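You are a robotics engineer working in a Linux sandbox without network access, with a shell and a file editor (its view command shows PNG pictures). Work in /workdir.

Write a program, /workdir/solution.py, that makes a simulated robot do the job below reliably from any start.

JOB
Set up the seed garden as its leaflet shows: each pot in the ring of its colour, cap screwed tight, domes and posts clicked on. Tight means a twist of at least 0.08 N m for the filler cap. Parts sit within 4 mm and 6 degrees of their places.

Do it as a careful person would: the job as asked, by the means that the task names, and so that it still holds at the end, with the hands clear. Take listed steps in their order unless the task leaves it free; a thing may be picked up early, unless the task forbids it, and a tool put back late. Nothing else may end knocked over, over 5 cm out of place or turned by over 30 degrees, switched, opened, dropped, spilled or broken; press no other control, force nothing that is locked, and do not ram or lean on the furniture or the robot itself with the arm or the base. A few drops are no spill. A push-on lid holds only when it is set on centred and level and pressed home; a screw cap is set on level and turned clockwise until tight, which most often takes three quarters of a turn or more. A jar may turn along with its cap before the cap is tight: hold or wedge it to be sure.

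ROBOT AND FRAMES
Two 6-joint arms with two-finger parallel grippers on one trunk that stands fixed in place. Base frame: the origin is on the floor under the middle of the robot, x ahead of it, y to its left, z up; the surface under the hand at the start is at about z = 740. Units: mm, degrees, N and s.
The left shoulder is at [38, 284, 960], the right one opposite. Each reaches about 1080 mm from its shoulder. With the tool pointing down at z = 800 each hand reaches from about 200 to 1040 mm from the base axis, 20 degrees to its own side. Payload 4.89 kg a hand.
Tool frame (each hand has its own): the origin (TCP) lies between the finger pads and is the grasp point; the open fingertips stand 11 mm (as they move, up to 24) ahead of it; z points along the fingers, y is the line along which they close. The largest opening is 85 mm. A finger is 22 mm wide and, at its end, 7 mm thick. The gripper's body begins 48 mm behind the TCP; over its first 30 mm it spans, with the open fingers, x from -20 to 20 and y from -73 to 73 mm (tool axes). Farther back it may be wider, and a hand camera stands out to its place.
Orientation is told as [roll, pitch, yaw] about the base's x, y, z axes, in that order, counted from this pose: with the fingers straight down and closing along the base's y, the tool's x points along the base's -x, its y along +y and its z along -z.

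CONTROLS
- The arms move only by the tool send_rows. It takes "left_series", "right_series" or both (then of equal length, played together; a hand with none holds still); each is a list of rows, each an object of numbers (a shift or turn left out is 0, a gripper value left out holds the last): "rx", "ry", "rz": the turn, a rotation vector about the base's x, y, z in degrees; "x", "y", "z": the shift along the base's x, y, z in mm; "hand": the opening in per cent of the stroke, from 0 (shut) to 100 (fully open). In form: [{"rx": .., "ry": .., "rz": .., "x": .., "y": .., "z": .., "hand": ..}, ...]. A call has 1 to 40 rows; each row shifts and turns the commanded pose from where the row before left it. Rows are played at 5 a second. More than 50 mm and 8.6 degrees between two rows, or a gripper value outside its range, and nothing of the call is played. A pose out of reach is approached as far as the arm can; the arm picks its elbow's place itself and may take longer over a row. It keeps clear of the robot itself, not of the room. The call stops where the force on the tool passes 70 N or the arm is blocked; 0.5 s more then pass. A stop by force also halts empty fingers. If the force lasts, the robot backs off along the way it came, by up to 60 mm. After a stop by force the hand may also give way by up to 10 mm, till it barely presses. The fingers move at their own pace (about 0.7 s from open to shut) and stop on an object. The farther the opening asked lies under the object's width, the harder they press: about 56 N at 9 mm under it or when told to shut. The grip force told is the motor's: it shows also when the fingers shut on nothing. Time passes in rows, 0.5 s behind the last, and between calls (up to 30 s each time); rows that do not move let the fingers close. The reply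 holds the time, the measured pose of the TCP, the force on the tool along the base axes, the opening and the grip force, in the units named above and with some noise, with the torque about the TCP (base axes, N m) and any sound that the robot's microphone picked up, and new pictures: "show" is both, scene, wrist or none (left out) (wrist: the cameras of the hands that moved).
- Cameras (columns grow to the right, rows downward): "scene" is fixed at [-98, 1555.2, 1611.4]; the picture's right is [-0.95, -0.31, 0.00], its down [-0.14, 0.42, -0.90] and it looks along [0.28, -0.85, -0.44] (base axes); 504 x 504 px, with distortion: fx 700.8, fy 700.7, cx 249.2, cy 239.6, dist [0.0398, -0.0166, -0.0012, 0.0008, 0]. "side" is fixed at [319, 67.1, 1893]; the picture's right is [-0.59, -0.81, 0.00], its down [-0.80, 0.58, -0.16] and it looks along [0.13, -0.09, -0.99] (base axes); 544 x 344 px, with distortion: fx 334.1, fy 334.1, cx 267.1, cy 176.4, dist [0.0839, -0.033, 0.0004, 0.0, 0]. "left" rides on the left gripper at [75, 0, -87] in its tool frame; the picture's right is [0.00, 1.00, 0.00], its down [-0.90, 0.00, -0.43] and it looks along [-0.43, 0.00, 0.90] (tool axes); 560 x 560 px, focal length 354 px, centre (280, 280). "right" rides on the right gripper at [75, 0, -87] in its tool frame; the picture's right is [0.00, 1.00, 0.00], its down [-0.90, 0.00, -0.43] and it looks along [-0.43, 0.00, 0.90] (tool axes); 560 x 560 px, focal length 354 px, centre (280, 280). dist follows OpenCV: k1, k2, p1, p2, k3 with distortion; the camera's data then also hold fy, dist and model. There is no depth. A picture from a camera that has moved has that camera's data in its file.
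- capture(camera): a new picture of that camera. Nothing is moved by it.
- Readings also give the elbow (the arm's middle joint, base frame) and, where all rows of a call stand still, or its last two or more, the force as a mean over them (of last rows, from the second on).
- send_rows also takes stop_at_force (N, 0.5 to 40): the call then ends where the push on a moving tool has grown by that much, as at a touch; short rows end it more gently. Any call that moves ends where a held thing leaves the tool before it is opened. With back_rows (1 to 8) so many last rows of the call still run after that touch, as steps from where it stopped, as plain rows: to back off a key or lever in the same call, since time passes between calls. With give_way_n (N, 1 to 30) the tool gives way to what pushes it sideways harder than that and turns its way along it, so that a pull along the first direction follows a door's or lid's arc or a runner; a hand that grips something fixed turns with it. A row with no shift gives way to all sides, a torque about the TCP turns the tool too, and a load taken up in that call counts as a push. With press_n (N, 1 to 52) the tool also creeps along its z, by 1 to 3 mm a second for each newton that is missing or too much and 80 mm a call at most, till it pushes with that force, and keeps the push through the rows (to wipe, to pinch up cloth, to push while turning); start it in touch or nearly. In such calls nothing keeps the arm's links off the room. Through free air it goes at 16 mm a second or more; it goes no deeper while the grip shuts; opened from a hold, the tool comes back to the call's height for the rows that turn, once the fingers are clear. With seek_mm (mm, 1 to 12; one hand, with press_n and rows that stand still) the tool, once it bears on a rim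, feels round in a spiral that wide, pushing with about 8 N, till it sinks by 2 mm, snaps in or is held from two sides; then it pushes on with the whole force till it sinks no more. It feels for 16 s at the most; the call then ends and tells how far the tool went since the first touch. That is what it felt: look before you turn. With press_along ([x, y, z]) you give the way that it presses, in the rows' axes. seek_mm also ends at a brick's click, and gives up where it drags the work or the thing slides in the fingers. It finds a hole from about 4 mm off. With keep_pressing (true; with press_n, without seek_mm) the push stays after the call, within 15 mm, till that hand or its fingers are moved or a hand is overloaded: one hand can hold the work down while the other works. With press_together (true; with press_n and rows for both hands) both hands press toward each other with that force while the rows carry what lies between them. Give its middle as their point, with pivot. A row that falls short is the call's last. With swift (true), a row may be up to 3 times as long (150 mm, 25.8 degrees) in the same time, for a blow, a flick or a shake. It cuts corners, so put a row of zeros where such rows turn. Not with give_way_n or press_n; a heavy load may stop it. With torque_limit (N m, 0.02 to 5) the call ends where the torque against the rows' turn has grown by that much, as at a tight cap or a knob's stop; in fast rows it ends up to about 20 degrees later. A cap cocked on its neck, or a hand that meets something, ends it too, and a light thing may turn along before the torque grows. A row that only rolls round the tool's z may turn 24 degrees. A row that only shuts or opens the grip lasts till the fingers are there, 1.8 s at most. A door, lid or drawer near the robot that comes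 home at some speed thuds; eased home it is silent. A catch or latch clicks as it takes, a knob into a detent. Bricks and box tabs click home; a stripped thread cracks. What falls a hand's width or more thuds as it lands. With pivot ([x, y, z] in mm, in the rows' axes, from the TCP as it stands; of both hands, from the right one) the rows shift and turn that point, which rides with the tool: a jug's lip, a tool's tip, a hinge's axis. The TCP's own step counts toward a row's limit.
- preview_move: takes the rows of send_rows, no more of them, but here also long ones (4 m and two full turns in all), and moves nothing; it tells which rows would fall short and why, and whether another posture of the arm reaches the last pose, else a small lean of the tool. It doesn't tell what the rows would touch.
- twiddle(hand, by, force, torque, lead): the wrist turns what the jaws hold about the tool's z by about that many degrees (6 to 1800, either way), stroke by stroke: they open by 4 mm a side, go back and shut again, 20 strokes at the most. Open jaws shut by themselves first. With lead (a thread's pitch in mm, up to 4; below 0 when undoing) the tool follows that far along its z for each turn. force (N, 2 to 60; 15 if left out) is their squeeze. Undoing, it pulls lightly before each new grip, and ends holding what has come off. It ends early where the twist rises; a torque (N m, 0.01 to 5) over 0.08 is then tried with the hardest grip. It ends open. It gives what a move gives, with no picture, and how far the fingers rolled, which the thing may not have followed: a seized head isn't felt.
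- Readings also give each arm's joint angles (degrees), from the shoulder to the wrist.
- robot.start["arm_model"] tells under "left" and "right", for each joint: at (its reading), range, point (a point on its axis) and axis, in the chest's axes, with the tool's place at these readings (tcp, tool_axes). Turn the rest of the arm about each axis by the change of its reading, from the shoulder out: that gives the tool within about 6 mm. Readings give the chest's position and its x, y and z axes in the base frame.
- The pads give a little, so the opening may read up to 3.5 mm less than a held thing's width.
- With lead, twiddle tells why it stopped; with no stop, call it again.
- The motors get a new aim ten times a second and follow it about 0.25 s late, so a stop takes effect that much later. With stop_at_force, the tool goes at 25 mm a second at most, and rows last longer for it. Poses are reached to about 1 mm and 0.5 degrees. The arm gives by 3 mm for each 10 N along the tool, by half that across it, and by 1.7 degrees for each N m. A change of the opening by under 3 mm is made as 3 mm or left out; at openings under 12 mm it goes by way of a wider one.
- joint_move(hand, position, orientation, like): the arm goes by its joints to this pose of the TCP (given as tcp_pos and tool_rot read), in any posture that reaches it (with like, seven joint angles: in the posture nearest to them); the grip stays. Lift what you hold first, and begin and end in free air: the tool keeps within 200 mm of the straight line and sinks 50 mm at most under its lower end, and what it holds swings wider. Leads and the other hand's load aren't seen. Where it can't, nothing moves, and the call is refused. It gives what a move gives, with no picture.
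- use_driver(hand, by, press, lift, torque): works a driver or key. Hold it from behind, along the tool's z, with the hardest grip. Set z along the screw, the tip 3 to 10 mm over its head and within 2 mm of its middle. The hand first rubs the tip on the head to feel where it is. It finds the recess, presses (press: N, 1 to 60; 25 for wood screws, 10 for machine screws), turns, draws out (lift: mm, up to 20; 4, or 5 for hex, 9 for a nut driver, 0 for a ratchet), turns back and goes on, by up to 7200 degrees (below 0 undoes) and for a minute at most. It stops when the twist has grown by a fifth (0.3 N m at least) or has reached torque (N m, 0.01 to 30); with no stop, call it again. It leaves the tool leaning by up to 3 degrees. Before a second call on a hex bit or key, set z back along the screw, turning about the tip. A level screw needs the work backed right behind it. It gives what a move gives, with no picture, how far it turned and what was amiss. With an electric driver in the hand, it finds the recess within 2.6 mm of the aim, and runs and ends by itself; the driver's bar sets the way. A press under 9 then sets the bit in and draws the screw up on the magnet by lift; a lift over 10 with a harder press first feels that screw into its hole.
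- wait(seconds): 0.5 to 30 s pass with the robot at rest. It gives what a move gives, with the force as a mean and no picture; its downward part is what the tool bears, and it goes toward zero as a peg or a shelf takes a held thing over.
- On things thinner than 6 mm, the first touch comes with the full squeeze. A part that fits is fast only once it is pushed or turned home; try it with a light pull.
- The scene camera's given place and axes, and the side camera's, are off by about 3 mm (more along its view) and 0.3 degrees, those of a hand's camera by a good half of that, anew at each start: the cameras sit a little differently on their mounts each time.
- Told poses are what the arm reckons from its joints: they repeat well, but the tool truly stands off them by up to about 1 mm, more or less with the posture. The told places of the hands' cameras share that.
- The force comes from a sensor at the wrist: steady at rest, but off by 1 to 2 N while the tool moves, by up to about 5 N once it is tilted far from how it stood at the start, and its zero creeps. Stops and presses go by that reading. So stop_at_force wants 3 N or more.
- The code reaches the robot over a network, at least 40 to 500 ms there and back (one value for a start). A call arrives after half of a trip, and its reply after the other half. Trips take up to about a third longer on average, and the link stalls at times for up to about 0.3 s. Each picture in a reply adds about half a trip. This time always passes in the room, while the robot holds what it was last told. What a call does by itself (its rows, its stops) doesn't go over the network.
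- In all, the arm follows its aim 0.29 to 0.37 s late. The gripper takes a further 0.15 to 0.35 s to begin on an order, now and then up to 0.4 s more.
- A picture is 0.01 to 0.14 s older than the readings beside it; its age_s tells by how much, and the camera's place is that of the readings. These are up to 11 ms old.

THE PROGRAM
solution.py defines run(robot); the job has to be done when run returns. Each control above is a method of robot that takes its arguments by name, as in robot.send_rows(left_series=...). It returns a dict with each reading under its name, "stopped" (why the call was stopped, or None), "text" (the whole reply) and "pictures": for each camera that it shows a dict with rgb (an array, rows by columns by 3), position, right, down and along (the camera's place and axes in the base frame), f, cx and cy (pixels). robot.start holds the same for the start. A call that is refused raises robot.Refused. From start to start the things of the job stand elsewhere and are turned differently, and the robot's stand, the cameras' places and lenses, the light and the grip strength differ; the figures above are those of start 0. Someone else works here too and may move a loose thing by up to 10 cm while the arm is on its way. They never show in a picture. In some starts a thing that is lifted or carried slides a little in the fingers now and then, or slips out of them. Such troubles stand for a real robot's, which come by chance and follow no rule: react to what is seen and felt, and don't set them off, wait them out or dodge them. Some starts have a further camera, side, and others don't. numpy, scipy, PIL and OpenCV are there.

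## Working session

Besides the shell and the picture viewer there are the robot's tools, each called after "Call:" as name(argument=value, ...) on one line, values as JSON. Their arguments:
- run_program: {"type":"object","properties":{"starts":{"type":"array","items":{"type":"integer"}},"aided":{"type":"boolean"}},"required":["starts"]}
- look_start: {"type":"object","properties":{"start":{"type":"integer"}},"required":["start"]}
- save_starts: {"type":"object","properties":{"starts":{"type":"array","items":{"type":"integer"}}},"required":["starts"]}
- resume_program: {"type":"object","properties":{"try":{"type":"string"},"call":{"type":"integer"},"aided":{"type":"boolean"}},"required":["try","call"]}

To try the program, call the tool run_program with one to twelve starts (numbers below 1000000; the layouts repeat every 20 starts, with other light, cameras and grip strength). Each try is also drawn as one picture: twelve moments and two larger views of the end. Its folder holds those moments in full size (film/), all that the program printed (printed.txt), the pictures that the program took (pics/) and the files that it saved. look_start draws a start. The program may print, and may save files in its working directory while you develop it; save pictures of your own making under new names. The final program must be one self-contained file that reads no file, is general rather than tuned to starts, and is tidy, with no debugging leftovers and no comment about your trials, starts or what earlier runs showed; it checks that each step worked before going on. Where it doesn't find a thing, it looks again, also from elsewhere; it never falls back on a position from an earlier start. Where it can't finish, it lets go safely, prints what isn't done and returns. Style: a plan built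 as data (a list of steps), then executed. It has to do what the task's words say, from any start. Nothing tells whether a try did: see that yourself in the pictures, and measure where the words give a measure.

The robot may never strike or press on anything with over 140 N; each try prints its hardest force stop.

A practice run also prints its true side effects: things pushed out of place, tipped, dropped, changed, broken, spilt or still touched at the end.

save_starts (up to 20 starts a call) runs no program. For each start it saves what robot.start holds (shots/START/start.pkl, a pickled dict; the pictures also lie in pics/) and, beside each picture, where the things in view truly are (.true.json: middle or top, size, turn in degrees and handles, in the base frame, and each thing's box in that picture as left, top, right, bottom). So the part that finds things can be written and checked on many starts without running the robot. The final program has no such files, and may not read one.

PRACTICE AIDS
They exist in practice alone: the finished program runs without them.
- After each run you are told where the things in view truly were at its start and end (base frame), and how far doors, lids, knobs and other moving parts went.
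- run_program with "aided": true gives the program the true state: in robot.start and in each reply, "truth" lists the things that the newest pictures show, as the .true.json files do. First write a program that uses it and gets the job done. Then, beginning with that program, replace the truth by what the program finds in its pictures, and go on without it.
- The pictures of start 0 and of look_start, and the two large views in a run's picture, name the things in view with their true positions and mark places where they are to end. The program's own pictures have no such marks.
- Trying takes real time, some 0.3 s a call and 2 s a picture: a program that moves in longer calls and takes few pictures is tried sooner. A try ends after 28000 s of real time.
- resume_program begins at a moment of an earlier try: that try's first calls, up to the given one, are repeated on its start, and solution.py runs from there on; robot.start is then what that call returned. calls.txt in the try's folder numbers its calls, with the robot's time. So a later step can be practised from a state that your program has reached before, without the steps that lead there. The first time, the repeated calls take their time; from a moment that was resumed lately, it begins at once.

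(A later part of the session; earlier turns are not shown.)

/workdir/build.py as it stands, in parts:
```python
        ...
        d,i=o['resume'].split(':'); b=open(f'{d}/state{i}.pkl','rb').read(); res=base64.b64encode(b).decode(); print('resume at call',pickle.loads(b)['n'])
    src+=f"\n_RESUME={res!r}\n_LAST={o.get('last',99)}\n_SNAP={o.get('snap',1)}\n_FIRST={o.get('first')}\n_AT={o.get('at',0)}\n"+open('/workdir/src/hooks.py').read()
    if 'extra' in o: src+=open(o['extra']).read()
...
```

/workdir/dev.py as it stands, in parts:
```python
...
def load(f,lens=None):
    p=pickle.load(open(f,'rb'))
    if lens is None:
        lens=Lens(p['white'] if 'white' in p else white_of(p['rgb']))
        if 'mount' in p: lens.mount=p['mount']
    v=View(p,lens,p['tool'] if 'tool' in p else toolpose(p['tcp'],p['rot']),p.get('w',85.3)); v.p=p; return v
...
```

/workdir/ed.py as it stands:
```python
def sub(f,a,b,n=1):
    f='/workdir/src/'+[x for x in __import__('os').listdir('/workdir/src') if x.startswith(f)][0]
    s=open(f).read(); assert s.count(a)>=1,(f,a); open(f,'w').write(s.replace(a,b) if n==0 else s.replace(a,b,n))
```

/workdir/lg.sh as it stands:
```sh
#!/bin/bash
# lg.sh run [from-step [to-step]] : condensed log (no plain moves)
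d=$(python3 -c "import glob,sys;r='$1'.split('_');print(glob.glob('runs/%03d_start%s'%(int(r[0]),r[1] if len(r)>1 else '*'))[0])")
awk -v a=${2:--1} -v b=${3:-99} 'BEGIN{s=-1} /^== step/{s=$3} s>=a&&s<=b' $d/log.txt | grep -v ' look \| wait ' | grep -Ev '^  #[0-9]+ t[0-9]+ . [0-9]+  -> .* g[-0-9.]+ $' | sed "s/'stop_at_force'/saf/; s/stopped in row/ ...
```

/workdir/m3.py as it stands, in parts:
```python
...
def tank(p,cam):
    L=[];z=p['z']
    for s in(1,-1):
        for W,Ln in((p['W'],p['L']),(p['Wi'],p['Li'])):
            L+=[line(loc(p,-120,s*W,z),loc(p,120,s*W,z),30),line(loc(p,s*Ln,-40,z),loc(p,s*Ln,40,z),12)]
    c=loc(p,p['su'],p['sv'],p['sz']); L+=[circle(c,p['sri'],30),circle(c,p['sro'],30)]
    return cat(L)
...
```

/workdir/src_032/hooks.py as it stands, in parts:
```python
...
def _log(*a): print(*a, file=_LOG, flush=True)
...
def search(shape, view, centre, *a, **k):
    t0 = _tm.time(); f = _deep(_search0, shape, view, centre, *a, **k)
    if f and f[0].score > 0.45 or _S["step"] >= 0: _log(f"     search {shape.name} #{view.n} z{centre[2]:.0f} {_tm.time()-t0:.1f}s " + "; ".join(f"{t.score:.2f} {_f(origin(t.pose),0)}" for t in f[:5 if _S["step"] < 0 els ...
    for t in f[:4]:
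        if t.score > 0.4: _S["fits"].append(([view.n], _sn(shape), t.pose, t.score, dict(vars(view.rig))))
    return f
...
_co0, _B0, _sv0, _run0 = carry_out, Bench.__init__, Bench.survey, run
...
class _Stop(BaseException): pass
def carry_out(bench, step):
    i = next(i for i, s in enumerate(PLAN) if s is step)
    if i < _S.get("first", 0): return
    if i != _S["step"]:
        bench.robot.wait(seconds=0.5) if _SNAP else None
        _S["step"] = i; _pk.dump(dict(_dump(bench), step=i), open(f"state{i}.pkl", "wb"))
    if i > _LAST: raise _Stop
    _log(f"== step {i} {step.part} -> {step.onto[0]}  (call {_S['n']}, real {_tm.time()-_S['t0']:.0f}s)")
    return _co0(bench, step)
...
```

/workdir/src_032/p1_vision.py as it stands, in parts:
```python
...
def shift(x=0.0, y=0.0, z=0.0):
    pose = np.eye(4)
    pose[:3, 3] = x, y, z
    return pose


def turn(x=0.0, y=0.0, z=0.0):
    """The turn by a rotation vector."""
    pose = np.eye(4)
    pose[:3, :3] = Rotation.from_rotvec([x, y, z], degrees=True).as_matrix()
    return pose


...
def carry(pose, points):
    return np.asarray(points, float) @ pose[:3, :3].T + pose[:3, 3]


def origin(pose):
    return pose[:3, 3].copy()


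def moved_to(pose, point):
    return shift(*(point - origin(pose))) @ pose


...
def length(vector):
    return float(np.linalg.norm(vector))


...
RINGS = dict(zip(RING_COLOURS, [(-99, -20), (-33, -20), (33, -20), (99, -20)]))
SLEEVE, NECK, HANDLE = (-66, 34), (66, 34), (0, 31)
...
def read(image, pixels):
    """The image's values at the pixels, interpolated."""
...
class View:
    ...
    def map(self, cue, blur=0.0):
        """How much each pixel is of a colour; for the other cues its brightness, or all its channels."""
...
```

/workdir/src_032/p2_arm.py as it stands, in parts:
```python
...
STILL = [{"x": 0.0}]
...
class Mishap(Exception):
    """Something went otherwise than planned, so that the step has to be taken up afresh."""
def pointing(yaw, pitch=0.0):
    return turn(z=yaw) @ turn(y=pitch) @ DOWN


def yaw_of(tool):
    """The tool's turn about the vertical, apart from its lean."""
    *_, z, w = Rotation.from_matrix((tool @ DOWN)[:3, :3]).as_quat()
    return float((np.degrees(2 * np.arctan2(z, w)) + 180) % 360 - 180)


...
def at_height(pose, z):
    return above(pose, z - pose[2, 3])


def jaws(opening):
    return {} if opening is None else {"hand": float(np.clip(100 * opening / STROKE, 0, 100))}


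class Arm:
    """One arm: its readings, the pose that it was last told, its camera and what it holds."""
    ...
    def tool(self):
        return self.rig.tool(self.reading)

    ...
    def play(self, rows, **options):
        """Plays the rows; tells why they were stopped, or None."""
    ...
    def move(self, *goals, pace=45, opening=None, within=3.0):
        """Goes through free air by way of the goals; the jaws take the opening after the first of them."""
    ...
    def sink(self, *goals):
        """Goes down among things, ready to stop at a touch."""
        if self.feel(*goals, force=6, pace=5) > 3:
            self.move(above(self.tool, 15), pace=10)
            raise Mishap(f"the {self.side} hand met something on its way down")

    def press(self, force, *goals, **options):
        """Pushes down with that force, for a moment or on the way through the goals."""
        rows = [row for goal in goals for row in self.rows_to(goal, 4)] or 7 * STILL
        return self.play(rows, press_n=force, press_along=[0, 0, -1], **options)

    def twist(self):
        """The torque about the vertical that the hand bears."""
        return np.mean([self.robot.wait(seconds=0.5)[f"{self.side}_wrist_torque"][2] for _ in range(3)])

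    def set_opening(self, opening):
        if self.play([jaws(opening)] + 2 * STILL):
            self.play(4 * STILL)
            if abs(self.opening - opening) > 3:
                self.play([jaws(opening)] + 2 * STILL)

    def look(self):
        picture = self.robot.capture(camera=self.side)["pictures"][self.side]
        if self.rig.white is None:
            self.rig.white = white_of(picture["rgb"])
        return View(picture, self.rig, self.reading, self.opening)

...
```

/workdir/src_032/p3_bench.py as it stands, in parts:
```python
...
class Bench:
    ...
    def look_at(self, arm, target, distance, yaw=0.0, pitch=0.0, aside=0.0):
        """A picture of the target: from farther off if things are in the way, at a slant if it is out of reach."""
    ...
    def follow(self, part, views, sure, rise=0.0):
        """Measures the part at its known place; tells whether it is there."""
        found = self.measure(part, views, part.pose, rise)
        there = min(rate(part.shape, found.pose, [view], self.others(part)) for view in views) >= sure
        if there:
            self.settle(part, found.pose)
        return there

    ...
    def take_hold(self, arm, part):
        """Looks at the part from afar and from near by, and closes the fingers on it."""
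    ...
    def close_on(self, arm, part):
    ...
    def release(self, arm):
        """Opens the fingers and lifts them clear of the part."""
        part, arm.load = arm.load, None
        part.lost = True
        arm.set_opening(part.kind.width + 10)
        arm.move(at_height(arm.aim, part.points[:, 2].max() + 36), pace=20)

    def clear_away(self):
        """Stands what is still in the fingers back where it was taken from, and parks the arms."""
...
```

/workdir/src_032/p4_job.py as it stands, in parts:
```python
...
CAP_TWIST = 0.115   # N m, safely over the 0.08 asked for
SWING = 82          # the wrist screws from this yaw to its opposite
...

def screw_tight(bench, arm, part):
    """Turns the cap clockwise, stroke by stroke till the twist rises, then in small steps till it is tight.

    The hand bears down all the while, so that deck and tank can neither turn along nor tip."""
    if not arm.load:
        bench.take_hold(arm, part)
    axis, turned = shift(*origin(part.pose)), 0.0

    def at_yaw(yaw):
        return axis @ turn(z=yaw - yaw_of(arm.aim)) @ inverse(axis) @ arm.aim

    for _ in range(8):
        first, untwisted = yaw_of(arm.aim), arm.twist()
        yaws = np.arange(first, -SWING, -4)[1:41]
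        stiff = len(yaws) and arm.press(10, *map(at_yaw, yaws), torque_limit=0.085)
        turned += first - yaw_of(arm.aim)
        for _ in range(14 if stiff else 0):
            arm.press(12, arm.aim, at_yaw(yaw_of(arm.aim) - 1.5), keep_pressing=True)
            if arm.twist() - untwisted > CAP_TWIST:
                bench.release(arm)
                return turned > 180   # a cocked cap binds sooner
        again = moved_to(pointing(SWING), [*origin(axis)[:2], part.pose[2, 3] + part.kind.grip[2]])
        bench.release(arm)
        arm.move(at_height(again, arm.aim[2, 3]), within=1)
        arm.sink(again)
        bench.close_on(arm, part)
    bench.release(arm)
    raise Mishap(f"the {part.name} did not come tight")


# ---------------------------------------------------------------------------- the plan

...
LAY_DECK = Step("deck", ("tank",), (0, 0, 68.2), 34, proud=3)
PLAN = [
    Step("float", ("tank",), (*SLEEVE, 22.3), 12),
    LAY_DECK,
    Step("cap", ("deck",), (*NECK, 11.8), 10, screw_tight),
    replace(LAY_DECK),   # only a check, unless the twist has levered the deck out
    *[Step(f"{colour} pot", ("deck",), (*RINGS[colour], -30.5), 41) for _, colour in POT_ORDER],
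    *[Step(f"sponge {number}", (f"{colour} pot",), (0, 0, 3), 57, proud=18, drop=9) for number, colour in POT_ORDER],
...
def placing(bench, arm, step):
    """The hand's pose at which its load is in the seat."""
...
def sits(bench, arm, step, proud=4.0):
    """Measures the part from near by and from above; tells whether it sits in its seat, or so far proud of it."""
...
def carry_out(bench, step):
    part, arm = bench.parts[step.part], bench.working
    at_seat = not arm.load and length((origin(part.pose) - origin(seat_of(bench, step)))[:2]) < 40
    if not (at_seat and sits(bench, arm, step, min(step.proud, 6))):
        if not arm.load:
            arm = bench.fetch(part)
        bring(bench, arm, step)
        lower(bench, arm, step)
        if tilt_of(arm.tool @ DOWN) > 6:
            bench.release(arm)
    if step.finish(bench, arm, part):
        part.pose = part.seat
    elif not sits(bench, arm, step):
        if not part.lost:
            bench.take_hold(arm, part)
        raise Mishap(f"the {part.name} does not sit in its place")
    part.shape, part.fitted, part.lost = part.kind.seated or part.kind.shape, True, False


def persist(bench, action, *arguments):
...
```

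```bash
cd /workdir && cat > caps.py <<'E'
import re,glob,sys,numpy as np
for d in sorted(sum([glob.glob(f'runs/{int(r):03d}_start*') for r in sys.argv[1:]],[])):
    L=open(d+'/log.txt').read(); m=re.search(r'== step 2 .*?(?=== step 3|== end)',L,re.S)
    if not m: continue
    out=[];last=None;tot=0;seat=None
    for l in m[0].split('\n'):
        f=re.search(r'follow deck .*? \[[\d. -]+ ([\d.]+)\] h',l)
        if f and seat is None: seat=float(f[1])+11.8+25.6
        g=re.search(r'-> \[(.*?)\] \[(.*?)\] F\[(.*?)\] T\[(.*?)\]',l)
        if 'MISHAP' in l: out.append('MISHAP')
        if not g or ' wait ' in l: continue
        p,r,F,T=(np.array(x.split(),float) for x in g.groups())
        if 'TOUCH' in l and not out: out.append(f'touch {p[2]-seat:+.1f}')
        if 'press_n' in l and seat:
            tot+=last[1][2]-r[2]
            if 'torque_limit' in l: out.append(f'{tot:.0f}:{last[0][2]-seat:+.1f}>{p[2]-seat:+.1f}'+('!' if 'the torque' in l else '')+f'(m{np.hypot(*T[:2]):.1f})')
            else: fin=(p[2]-seat,T[2])
        last=(p,r)
    print(d[5:].replace('_start','_'),' '.join(out),f'| {tot:.0f} {fin[0]:+.1f} T{fin[1]:.2f}')
E
python3 caps.py 29 32 33
```

```text
029_10 touch +5.1 36:+5.1>+4.8(m0.2) 196:+3.9>+2.3(m0.1) 356:+2.2>+1.0(m0.1) 516:+1.3>+0.0(m0.1) 523:-0.8>-0.8!(m0.0) | 527 -0.9 T0.13
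029_11 touch +3.1 124:+3.1>+2.0(m0.2) 284:+2.7>+1.3(m0.2) 444:+1.3>+0.0(m0.1) 524:-0.4>-1.0!(m0.2) | 531 -1.0 T0.15
029_14 touch +2.2 36:+2.2>+2.0(m0.1) 195:+0.8>-0.7(m0.1) 355:-0.2>-1.7(m0.1) 515:-1.4>-2.9(m0.1) 527:-3.2>-3.3!(m0.1) | 532 -3.4 T0.16
029_15 touch +3.2 39:+3.2>+2.9(m0.2) 199:+3.0>+1.7(m0.1) 359:+2.1>+0.7(m0.1) 519:+0.5>-0.9(m0.2) 527:-1.0>-1.0!(m0.1) | 532 -1.1 T0.16
029_16 touch +2.6 124:+2.6>+1.3(m0.1) 284:+1.4>-0.1(m0.1) 444:-0.5>-2.0(m0.1) 528:-1.9>-3.6!(m0.2) | 529 -3.6 T0.19
029_17 MISHAP 124:+4.1>+2.7(m0.1) 284:+1.8>+0.0(m0.0) 444:-0.4>-1.8(m0.0) 521:-1.9>-2.6!(m0.0) | 522 -2.7 T0.11
029_18 touch +1.8 36:+1.8>+1.4(m0.2) 196:+3.6>+2.2(m0.1) 356:+2.1>+0.7(m0.2) 516:+1.0>-0.4(m0.1) 528:-0.9>-1.0!(m0.1) | 529 -1.1 T0.15
029_19 MISHAP 32:+3.1>+2.8(m0.1) 192:+3.3>+2.1(m0.1) 352:+2.4>+0.7(m0.3) 511:+0.8>-0.7(m0.1) 525:-1.3>-1.4!(m0.1) | 529 -1.4 T0.13
032_14 MISHAP 36:+2.9>+2.6(m0.1) 196:+2.7>+1.4(m0.1) 356:+1.6>+0.0(m0.4) 516:-0.6>-2.2(m0.1) 526:-2.3>-2.4!(m0.1) | 530 -2.5 T0.14
032_3 MISHAP 36:+2.8>+2.4(m0.2) 196:+3.7>+2.2(m0.1) 356:+1.4>+0.0(m0.1) 515:+0.9>-0.6(m0.1) 523:-1.0>-1.1!(m0.0) | 526 -1.1 T0.15
032_7 MISHAP 36:+3.0>+2.7(m0.1) 196:+2.9>+1.5(m0.2) 355:+1.0>-0.3(m0.1) 516:+0.1>-1.1(m0.2) 525:-1.2>-1.3!(m0.1) | 529 -1.4 T0.13
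033_200 touch +2.2 124:+2.2>+1.4(m0.2) 284:+2.3>+1.0(m0.3) 444:+1.2>-0.5(m0.1) 524:+0.0>-0.7!(m0.1) | 528 -0.7 T0.12
033_221 touch +2.8 124:+2.8>+1.9(m0.1) 284:+1.8>+0.5(m0.2) 444:+1.4>+0.0(m0.1) 524:+0.0>-0.7!(m0.1) | 526 -0.7 T0.11
033_242 touch +3.2 124:+3.2>+1.3(m0.1) 284:+1.7>+0.3(m0.1) 443:-0.3>-1.5(m0.0) 520:-1.4>-2.1!(m0.1) | 523 -2.1 T0.17
033_263 touch +3.0 36:+3.0>+0.3(m0.6) 90:+0.8>-0.4!(m0.1) MISHAP 108:+5.9>+5.8(m0.2) 268:+6.1>+3.4(m0.6) 404:+3.8>+0.9!(m0.0) | 423 +0.3 T0.20
033_284 touch +3.2 36:+3.2>+2.8(m0.2) 196:+1.3>+0.2(m0.3) 356:+0.1>-1.3(m0.3) 516:-1.5>-2.9(m0.2) 524:-3.1>-3.2!(m0.1) | 526 -3.3 T0.12
033_305 touch +2.2 124:+2.2>+0.7(m0.1) 283:+0.5>-1.0(m0.2) 443:-0.5>-1.7(m0.1) 527:-1.7>-2.5!(m0.0) | 531 -2.6 T0.14
033_326 touch +2.8 36:+2.8>+2.3(m0.1) 195:+3.1>+1.7(m0.1) 355:+1.4>+0.2(m0.1) 515:-0.2>-1.4(m0.1) 527:-1.2>-1.8!(m0.1) | 532 -1.9 T0.17
033_347 touch +2.9 36:+2.9>+2.6(m0.1) 196:+3.6>+2.0(m0.2) 356:+1.2>-0.1(m0.1) 516:+0.4>-0.8(m0.2) 528:-1.3>-1.4!(m0.0) | 532 -1.5 T0.14
033_368 touch +2.4 124:+2.4>+0.3(m0.1) 284:+0.9>-0.6(m0.0) 444:-0.4>-1.9(m0.1) 525:-2.1>-2.8!(m0.0) | 529 -2.8 T0.13
033_389 touch +2.6 124:+2.6>+1.4(m0.1) 284:+1.7>+0.4(m0.1) 443:+1.0>-0.4(m0.1) 527:-1.0>-1.7!(m0.0) | 532 -1.8 T0.13
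033_410 touch +2.9 36:+2.9>-2.0(m0.2) 196:-1.6>-3.1(m0.1) 220:-3.7>-4.0!(m0.0) | 227 -4.1 T0.17
```

```bash
cd /workdir && W=170 ./lg.sh 33_263 3 3 | cut -c1-150 | head -8; W=170 ./lg.sh 33_410 3 3 | cut -c1-150 | head -6;  python3 show.py 33_263 t1.png 400 3 145r 148r 152r; N=$(grep -A12 "== step 3" runs/033_start410/log.txt | grep -o "#[0-9]* look" | tr -d '#a-z ' | head -2 | sed 's/$/r/' | tr '\n' ' '); python3 show.py 33_410 t2.png 400 3 96r $N; python3 -c "
import cv2,numpy as np
cv2.imwrite('t.png',np.vstack([cv2.imread(f't{i}.png') for i in (1,2)]))"
```

```text
== step 3 deck -> tank  (call 239, real 1155s)
     follow deck [243] 0.55 [517.1 143.8 819.0] h-90.6 l0.0 d[-3.2 0.1 0.0] 
     sits deck [243, 240] 0.92 [516.1 146.0 825.5] h-90.6 l4.3 d[-1.0 2.1 6.5] 
  #245 t425 l 5 [32.0] -> [549.2 144.7 980.2] [-4.0 0.5 -90.6] F[0.6 0.8 -0.2] T[-0.080 0.040 0.030] w31.4 g0.1 
     follow deck [246] 0.93 [515.5 146.1 825.5] h-90.5 l4.3 d[-0.5 0.1 0.0] 
  #248 t432 l 18 {saf: 6} -> [549.7 145.5 897.5] [-4.1 0.8 -90.6] F[0.0 -0.1 0.0] T[0.030 -0.020 0.030] w31.4 g0.1 
     follow deck [246, 249] 0.90 [515.6 146.1 825.5] h-90.5 l4.3 d[0.1 0.0 0.0] 
  #250 t436 l 11 {saf: 6} -> [549.6 145.4 860.2] [-4.1 0.9 -90.6] F[-0.1 0.4 -0.2] T[-0.040 -0.010 0.020] w31.4 g0.1 
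== step 3 deck -> tank  (call 146, real 805s)
     follow deck [150] 0.99 [490.1 93.1 818.5] h-89.6 l0.0 d[1.2 0.6 0.0] 
     sits deck [150, 147] 0.97 [490.0 93.0 818.3] h-89.6 l0.4 d[-0.1 -0.1 -0.2] 
     sits deck [150] 1.00 [490.1 93.1 818.5] h-89.6 l0.0 d[0.0 0.0 0.0] 
     sits deck [154, 151] 1.00 [490.1 93.0 818.1] h-89.5 l0.4 d[-0.0 -0.1 -0.4] 
     sits deck [154] 1.00 [490.1 92.8 818.5] h-89.5 l0.0 d[0.0 -0.3 0.0] 
```

View /workdir/t.png

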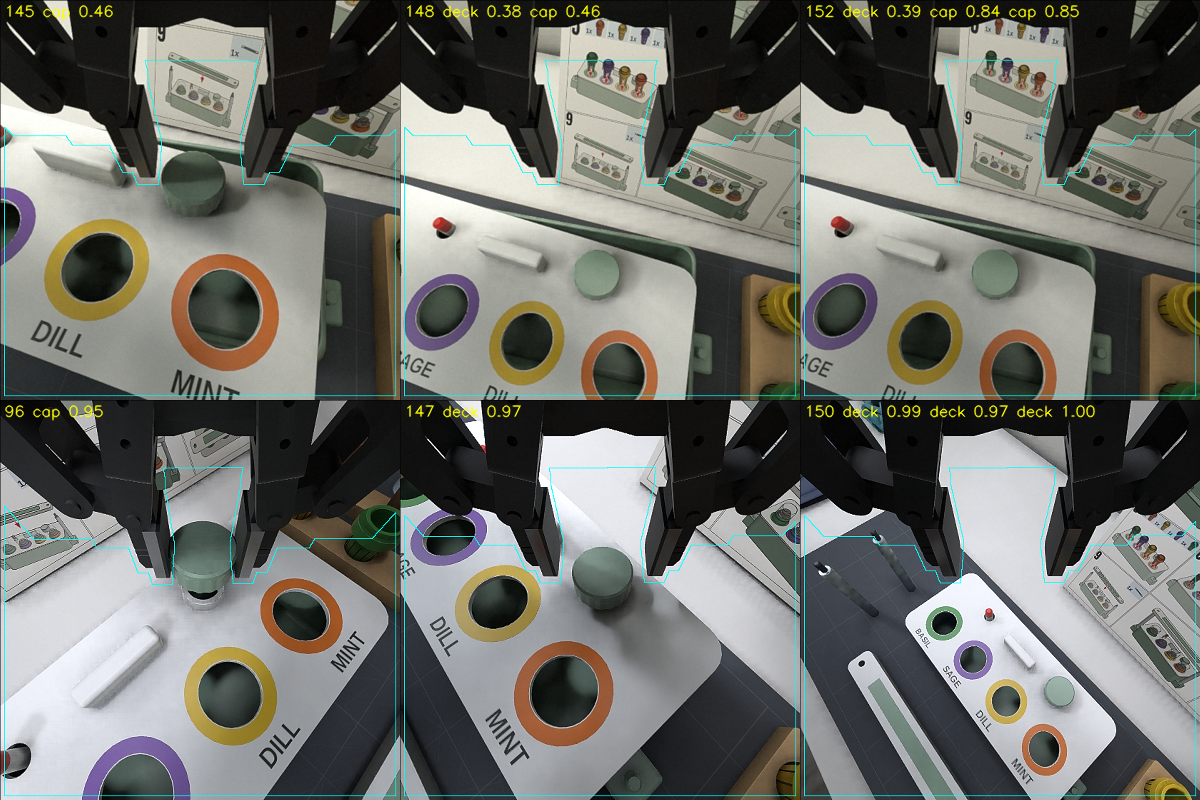

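```bash
cd /workdir && python3 stats.py 33 29 | grep -E "slide|left the tool|thud" | cut -c1-200; python3 - <<'E'
import re,glob,numpy as np
for d in sorted(glob.glob('runs/033_*')+glob.glob('runs/029_*')):
    L=open(d+'/log.txt').read(); m=re.search(r'== step 2 .*?(?=== step 3|== end)',L,re.S)
    if not m: continue
    ls=[l for l in m[0].split('\n') if '-> [' in l and ' wait ' not in l]
    i=next(i for i,l in enumerate(ls) if 'press_n' in l)
    P=[[np.array(x.split(),float) for x in re.search(r'-> \[(.*?)\] \[(.*?)\] F\[(.*?)\]',l).groups()] for l in ls[i-1:i+1]]
    print(d[5:],(P[1][0]-P[0][0]).round(1),P[0][1],P[1][2],end=' ;  ')
E
```

```text
033_start200 sponge 2: #308 t572 r 3 [20.3] -> [501.6 -213.3 822.8] [-0.2 -0.2 0.4] F[0.3 -1.2 0.7]  w21.1 g4.4 stopped in row 3 (right hand): the held thing left the tool; the commanded pose i
033_start221 sponge 4: #353 t612 r 3 [20.3] -> [530.1 -254.1 822.5] [0.0 0.2 0.0] F[0.2 -0.1 0.3]  w21.6 g3.7 stopped in row 3 (right hand): the held thing left the tool; the commanded pose is 
033_start242 deck slide [0.1 0.1 5. ] #70
033_start242 sponge 4: #352 t672 r 3 [20.3] -> [538.5 -276.8 822.7] [0.1 0.3 0.1] F[0.5 0.3 -0.3]  w21.3 g2.8 stopped in row 3 (right hand): the held thing left the tool; the commanded pose is 
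033_start263 sponge 3: #443 t757 r 3 [20.3] -> [511.0 -162.3 823.6] [0.2 0.1 -0.2] F[-0.2 0.8 -0.8]  w21.1 g1.2 stopped in row 3 (right hand): the held thing left the tool; the commanded pose i
033_start263 dome 4 slide [-1.1 -0.5  2.7] #581
033_start263 dome 4 slide [ 1.8  0.2 -4.3] #585
033_start284 cap slide [-0.7  0.2  3.3] #95
033_start284 orange pot slide [0.5 0.1 2.8] #191
033_start284 sponge 2: #314 t555 r 19  -> [509.4 -171.7 946.2] [-0.1 0.4 0.2] F[-0.5 0.1 0.0]  w20.1 g0.1 heard: thud | stopped in row 11 (right hand): the held thing left the tool; the command
033_start347 sponge 3: #343 t608 r 3 [20.3] -> [560.9 -258.6 822.6] [-0.2 0.2 -0.1] F[-0.7 -0.8 0.3]  w21.1 g3.6 stopped in row 3 (right hand): the held thing left the tool; the commanded pose 
033_start368 sponge 2: #303 t542 r 3 [20.3] -> [314.7 -242.3 822.5] [-0.2 0.4 0.1] F[-0.3 -0.9 0.4]  w21.6 g3.3 stopped in row 3 (right hand): the held thing left the tool; the commanded pose i
033_start410 sponge 2: #303 t535 r 3 [20.3] -> [549.7 -211.6 822.9] [-0.1 -0.1 -0.2] F[0.3 -0.8 0.8]  w21.7 g5.8 stopped in row 3 (right hand): the held thing left the tool; the commanded pose 
033_start410 dome 4 slide [-1.6  0.1  3.8] #472
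033_start432 float: #70 t177 l 21  -> [798.7 136.8 996.8] [0.2 0.2 -1.9] F[0.2 0.1 0.5]  w0.0 g40.7 heard: thud | stopped in row 16 (left hand): the held thing left the tool; the commanded p
029_start10 sponge 3: #352 t607 r 3 [20.3] -> [474.5 -212.8 823.3] [0.2 0.5 0.0] F[-0.6 -0.3 0.8]  w21.6 g3.3 stopped in row 3 (right hand): the held thing left the tool; the commanded pose is
029_start14 purple pot slide [ 0.1 -0.1  4.3] #264
029_start14 green pot: #289 t539 r 22  -> [513.4 -206.6 956.8] [0.0 0.0 29.9] F[0.3 0.0 0.0]  w36.4 g0.1 stopped in row 5 (right hand): the held thing left the tool; the commanded pose is now t
029_start17 float slide [0.2 0.7 2.9] #43
029_start17 deck slide [-0.3  0.2  3.8] #70
029_start17 dome 1 slide [-0.4 -0.  -6.3] #396
029_start18 orange pot slide [-1.5  0.   3.3] #225
029_start18 dome 3: #494 t975 r 23  -> [582.2 -237.6 913.6] [-0.3 0.0 60.1] F[-0.6 -1.1 0.4]  w36.4 g0.1 stopped in row 6 (right hand): the held thing left the tool; the commanded pose is no
029_start19 sponge 2: #378 t579 r 3 [20.3] -> [451.6 -178.1 822.9] [0.0 0.0 -0.1] F[-0.2 1.0 -0.3]  w21.3 g3.4 stopped in row 3 (right hand): the held thing left the tool; the commanded pose i
029_start19 sponge 3: #405 t617 r 3 [20.3] -> [300.3 -174.4 822.3] [0.2 0.4 -0.1] F[-0.2 0.7 0.9]  w21.3 g2.8 stopped in row 3 (right hand): the held thing left the tool; the commanded pose is
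029_start19 lamp bar slide [0.3 0.2 2.6] #637
029_start10 [-0.4 -0.3 -0.3] [  0.1   0.2 -44. ] [-0.5 -2.4  9.4] ;  029_start11 [ 0.9 -0.2 -1.1] [ 0.1  0.5 44.7] [-1.  -1.4 10.3] ;  029_start14 [ 0.3 -0.7 -0.2] [  0.1   0.2 -44.6] [-1.3  0.9  9.5] ;  029_start15 [ 0.5  0.2 -0.3] [ -0.3   0.  -41.3] [-1.3  0.5  8.7] ;  029_start16 [ 1.4  1.7 -1.3] [ 0.1  0.4 43.2] [-1.8 -3.  10.9] ;  029_start17 [ 0.2 -0.3 -1.4] [-0.3  0.2 43.4] [-2.   1.6  8.5] ;  029_start18 [ 0.1  0.  -0.4] [  0.1   0.1 -44.3] [-2.4  0.4  9.6] ;  029_start19 [ 0.  -0.1 -0.3] [ -0.2   0.5 -46.4] [-2.1  1.7 10.1] ;  033_start200 [ 0.5  1.5 -0.8] [ 0.3 -0.1 44.6] [-0.7 -1.2  8.1] ;  033_start221 [-0.1 -0.6 -0.9] [ 0.   0.2 43.2] [-2.2  1.1  9.4] ;  033_start242 [ 0.9  1.8 -1.9] [-0.1  0.  44.3] [1.5 2.4 8.8] ;  033_start263 [ 2.2  0.4 -2.7] [  0.3   0.4 -42.7] [ 1.5  1.4 11. ] ;  033_start284 [ 0.7  0.1 -0.4] [  0.   -1.8 -44.7] [-0.8  1.8  9.4] ;  033_start305 [-0.3 -0.3 -1.5] [-0.1  0.  42.8] [-1.4  1.9 11.7] ;  033_start326 [ 0.9 -0.1 -0.5] [ -0.1   0.7 -43.2] [-1.7  1.3  9.8] ;  033_start347 [ 0.1  0.1 -0.3] [  0.2   0.7 -45. ] [-1.9  1.5 11.1] ;  033_start368 [-0.5 -1.  -2.1] [ 0.2 -0.2 42.2] [-3.8 -2.8  8.8] ;  033_start389 [ 0.2 -0.6 -1.2] [-0.1 -0.2 44. ] [-2.9  1.2 10.7] ;  033_start410 [-1.8 -2.3 -4.9] [  0.    0.3 -43.8] [-3.  -1.   8.8] ;  
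```

```bash
cd /workdir && grep -B4 -A3 "left the tool" runs/033_start284/log.txt | grep -v preview | cut -c1-190; grep -B4 -A14 "left the tool" runs/033_start432/log.txt | cut -c1-170; W=130 ./lg.sh 33_284 9 9 | grep -A40 "slipped" | grep -E "search|fit" | head -14
```

```text
  #309 look right
     follow sponge 2 [306, 309] 0.78 [496.2 -260.6 751.2] h0.0 l0.0 d[-0.2 -0.0 0.0] 
  #310 t550 r 10 {'stop_at_force': 6} -> [496.5 -260.7 821.7] [0.1 0.4 0.2] F[-0.7 0.4 -0.4] T[-0.070 -0.110 0.030] w44.8 g0.1 
  #311 t552 r 3 [20.3] -> [496.5 -260.7 822.0] [0.1 0.4 0.2] F[-0.8 0.4 0.1] T[-0.040 -0.130 0.020] w21.3 g3.5 
  #314 t555 r 19  -> [509.4 -171.7 946.2] [-0.1 0.4 0.2] F[-0.5 0.1 0.0] T[-0.010 -0.090 0.000] w20.1 g0.1 heard: thud | stopped in row 11 (right hand): the held thing left the tool; the com
  MISHAP the sponge 2 slipped out of the fingers
== step 9 sponge 2 -> yellow pot  (call 314, real 1265s)
  #316 t557 r 4  -> [544.5 -172.2 1000.1] [0.0 5.4 0.2] F[-1.2 0.4 0.2] T[-0.060 -0.140 0.000] w20.1 g0.0 
  #65 look left
     follow float [62, 65] 0.94 [787.8 295.4 751.3] h-0.0 l0.0 d[0.1 -0.2 0.0] 
  #66 t170 l 13 {'stop_at_force': 6} -> [787.7 295.1 823.7] [0.1 0.1 45.2] F[-0.1 -0.4 0.6] T[0.060 -0.020 0.000] w30.0 g0.2 
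  #67 t172 l 3 [0.0] -> [787.7 295.1 823.8] [0.1 0.1 45.2] F[0.0 -0.2 0.4] T[0.070 0.010 -0.010] w9.7 g50.8 
  #70 t177 l 21  -> [798.7 136.8 996.8] [0.2 0.2 -1.9] F[0.2 0.1 0.5] T[0.000 0.030 -0.010] w0.0 g40.7 heard: thud | stopped in row 16 (left hand): the held thing left th
  MISHAP the float slipped out of the fingers
== step 0 float -> tank  (call 70, real 426s)
  #71 look left
  #73 t179 l 3  -> [799.6 137.7 956.7] [-0.1 -0.1 -1.9] F[0.4 -0.1 -0.2] T[-0.030 0.050 0.000] w0.0 g41.2 
  #74 look left
     sits float [74, 71] 0.25 [757.2 137.2 773.5] h-91.7 l0.0 d[-2.2 -0.8 -0.1] 
  #76 t182 l 4  -> [791.3 137.9 1002.8] [-0.1 4.9 0.1] F[-0.3 -0.5 0.5] T[0.120 0.010 -0.020] w0.0 g40.7 
  #77 look left
     search float #77 z751 0.0s 
     search float #77 z741 0.0s 
     search float #77 z751 6.6s 0.51 [797 148 766]; 0.50 [907 34 767]
  #79 t194 l 14  -> [796.2 47.6 947.8] [-0.2 -25.0 90.0] F[-0.2 0.5 0.3] T[-0.020 0.020 0.020] w0.0 g40.2 
  #80 look left
     fit float [77, 80] 0.24 [796.6 143.7 765.9] h89.9 l98.4 d[-0.1 -3.9 -0.5] 
     search sponge #317 z751 1.4s 0.50 [513 -191 751]; 0.45 [569 -245 751]
     search sponge #317 z741 1.3s 0.57 [514 -192 741]; 0.00 [499 -29 741]
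     search sponge #317 z751 6.4s 0.43 [495 -248 760]; 0.30 [482 -238 760]
     search sponge #317 z769 7.2s 0.44 [491 -247 778]; 0.39 [517 -170 777]
     search sponge #317 z751 2.9s 0.57 [507 -214 754]; 0.51 [517 -214 754]
     fit sponge [317, 320] 0.32 [494.9 -248.3 762.6] h68.1 l78.9 d[0.0 0.2 2.6] 
     fit sponge [317, 320] 0.00 [482.3 -238.5 758.2] h41.6 l83.8 d[0.2 -0.1 -1.4] 
     fit sponge [317, 320] 0.00 [537.3 -272.0 759.8] h-0.7 l87.1 d[2.8 0.4 0.6] 
     fit sponge [317, 320] 0.33 [495.7 -249.0 777.8] h67.4 l82.0 d[4.7 -2.2 -0.3] 
     fit sponge [317, 320] 0.37 [519.3 -173.4 777.7] h-103.2 l83.2 d[1.8 -3.5 0.4] 
     fit sponge [317, 320] 0.28 [493.7 -247.9 777.2] h60.3 l84.4 d[4.5 -2.3 -0.7] 
     fit sponge [317, 320] 0.52 [504.3 -223.7 750.7] h82.3 l29.6 d[-3.2 -9.4 -3.3] 
     fit sponge [317, 320] 0.39 [513.6 -220.6 750.6] h95.2 l25.6 d[-2.9 -6.2 -3.2] 
     fit sponge [317, 320] 0.00 [489.7 -195.8 753.1] h17.4 l20.9 d[-1.3 0.4 -1.1] 
```

```bash
cd /workdir && cat > /tmp/e.py <<'E'
from ed import sub
s=open('src/p4_job.py').read()
a=s.index('def screw_tight'); b=s.index('# ---------------------------------------------------------------------------- the plan')
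s=s[:a]+'''def screw_stroke(arm, axis, force):
    """Turns the load clockwise till the wrist is at its end, or till the twist rises and then in small steps.

    The hand bears down, so that deck and tank can neither turn along nor tip.  Tells whether it got tight."""
    def at_yaw(yaw):
        return shift(*axis) @ turn(z=yaw - yaw_of(arm.aim)) @ shift(*-axis) @ arm.aim

    untwisted, yaws = arm.twist(), np.arange(yaw_of(arm.aim), -SWING, -4)[1:41]
    stiff = len(yaws) and arm.press(force, *map(at_yaw, yaws), torque_limit=0.085)
    for _ in range(14 if stiff else 0):
        arm.press(12, arm.aim, at_yaw(yaw_of(arm.aim) - 1.5), keep_pressing=True)
        if arm.twist() - untwisted > CAP_TWIST:
            return True
    return False


def screw_tight(bench, arm, part):
    """Screws the cap down stroke by stroke.

    The twist counts only with the fingertips clear of the deck and the deck flat on the tank."""
    if not arm.load:
        bench.take_hold(arm, part)
    deck, tight = bench.parts["deck"], False
    height = part.seat[2, 3] + part.kind.grip[2] + 2
    for stroke in range(8):
        if stroke:
            again = at_height(moved_to(pointing(SWING), carry(deck.pose, [*NECK, 0])), height)
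            arm.move(at_height(again, arm.aim[2, 3]), within=1)
            arm.sink(again)
            bench.close_on(arm, part)
        tight = screw_stroke(arm, origin(arm.tool if stroke else part.pose), 10 if stroke else 5)
        tight &= stroke > 0 and arm.tool[2, 3] > height - 4
        bench.release(arm)
        part.fitted = True
        if tight or not bench.follow(deck, [arm.look()], 0.6):
            break
    if carry_out(bench, LAY_DECK) or not tight:
        raise Mishap(f"the {part.name} is not surely tight")
    return False


'''+s[b:]
open('src/p4_job.py','w').write(s)
sub('p4','''    replace(LAY_DECK),   # only a check, unless the twist has levered the deck out
''','')
sub('p4','''def carry_out(bench, step):
    part, arm = bench.parts[step.part], bench.working
    at_seat = not arm.load and length((origin(part.pose) - origin(seat_of(bench, step)))[:2]) < 40
    if not (at_seat and sits(bench, arm, step, min(step.proud, 6))):
''','''def carry_out(bench, step):
    """Does what is left to do of the step; tells whether the part had to be set in."""
    part, arm = bench.parts[step.part], bench.working
    at_seat = not arm.load and length((origin(part.pose) - origin(seat_of(bench, step)))[:2]) < 40
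    astray = not (at_seat and sits(bench, arm, step, min(step.proud, 6)))
    if astray:
''')
sub('p4','''    part.shape, part.fitted, part.lost = part.kind.seated or part.kind.shape, True, False
''','''    part.shape, part.fitted, part.lost = part.kind.seated or part.kind.shape, True, False
    return astray
''')
s=open('src/hooks.py').read()
s=s.replace('''    i = next(i for i, s in enumerate(PLAN) if s is step)
''','''    i = next(i for i, s in enumerate(PLAN) if s is step)
    if i < _S["step"]: _log("== again", step.part); return _co0(bench, step)
''')
open('src/hooks.py','w').write(s)
E
PYTHONPATH=. python3 /tmp/e.py
cat > x_fall.py <<'E'

_pl0 = Arm.play
class _Fell(BaseException): pass
def _pl(self, rows, **o):
    k = _S.get("drop_row")
    if k and self.load and len(rows) > 8:
        _S["drop_row"] = None; k = min(k, len(rows) - 4); part, self.load = self.load, None
        rows = [dict(r) for r in rows[:k + 2]]; rows[k - 2].update(jaws(part.kind.width + 25))
        _pl0(self, rows, **o); self.aim = self.tool; part.pose = self.tool @ self.in_hand; _S["k"] = k
        raise _Fell
    return _pl0(self, rows, **o)
Arm.play = _pl
_FALLS = []
def persist(bench, action, *arguments):
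    rng = _S.setdefault("rng", np.random.default_rng(int(abs(bench.robot.start["left_tcp_pos"][0] * 10))))
    if arguments:
        st = arguments[0]; nm = st.part
        keep = nm in ("deck", "yellow pot", "green pot", "sponge 2") or nm == "cap" and rng.random() < 0.5
        if not keep:
            _S["drop_row"] = int(rng.integers(5, 19))
    for _ in range(3):
        try:
            action(bench, *arguments); return True
        except _Fell:
            part, arm = bench.parts[nm], bench.working; c = np.r_[origin(part.pose)[:2], bench.level + 20]
            part.pose = shift(3000, 0, 0); part.fitted = False; part.lost = True
            try:
                arm.set_opening(85); arm.play(5 * STILL); ns = []
                for yaw, pitch in ((0, 5), (90, -15), (-90, -15)):
                    ns.append(bench.look_at(arm, c, 380, yaw, pitch).n)
                _FALLS.append(dict(name=nm, centre=c, views=ns, row=_S["k"])); _log("FALL", nm, _S["k"], c, ns); _pk.dump(_FALLS, open("falls.pkl", "wb"))
            except Mishap: pass
            return True
        except (Mishap, bench.robot.Refused) as mishap: pass
    _S["drop_row"] = None
    try: bench.clear_away()
    except Mishap: pass
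    return True
_so0 = seat_of
def seat_of(bench, step):
    if any(bench.parts[n].lost for n in step.onto):
        if step.part == "lamp bar": return bench.parts["tank"].pose @ shift(0, -20, 169.5)
        return bench.parts["deck"].pose @ shift(*RINGS[step.onto[0].split()[0]], -30.5) @ shift(*step.seat)
    return _so0(bench, step)
_br0 = bring
def bring(bench, arm, step):
    if _S.get("drop_row"):
        t = origin(seat_of(bench, step)); d, y, a = arm.load.kind.peek
        bench.look_at(arm, t + [0, 0, 30], d, yaw_of(placing(bench, arm, step)) + y, aside=a)
    return _br0(bench, arm, step)
E
python3 build.py dev snap=0 extra=x_fall.py
```

```text
(no output)
```

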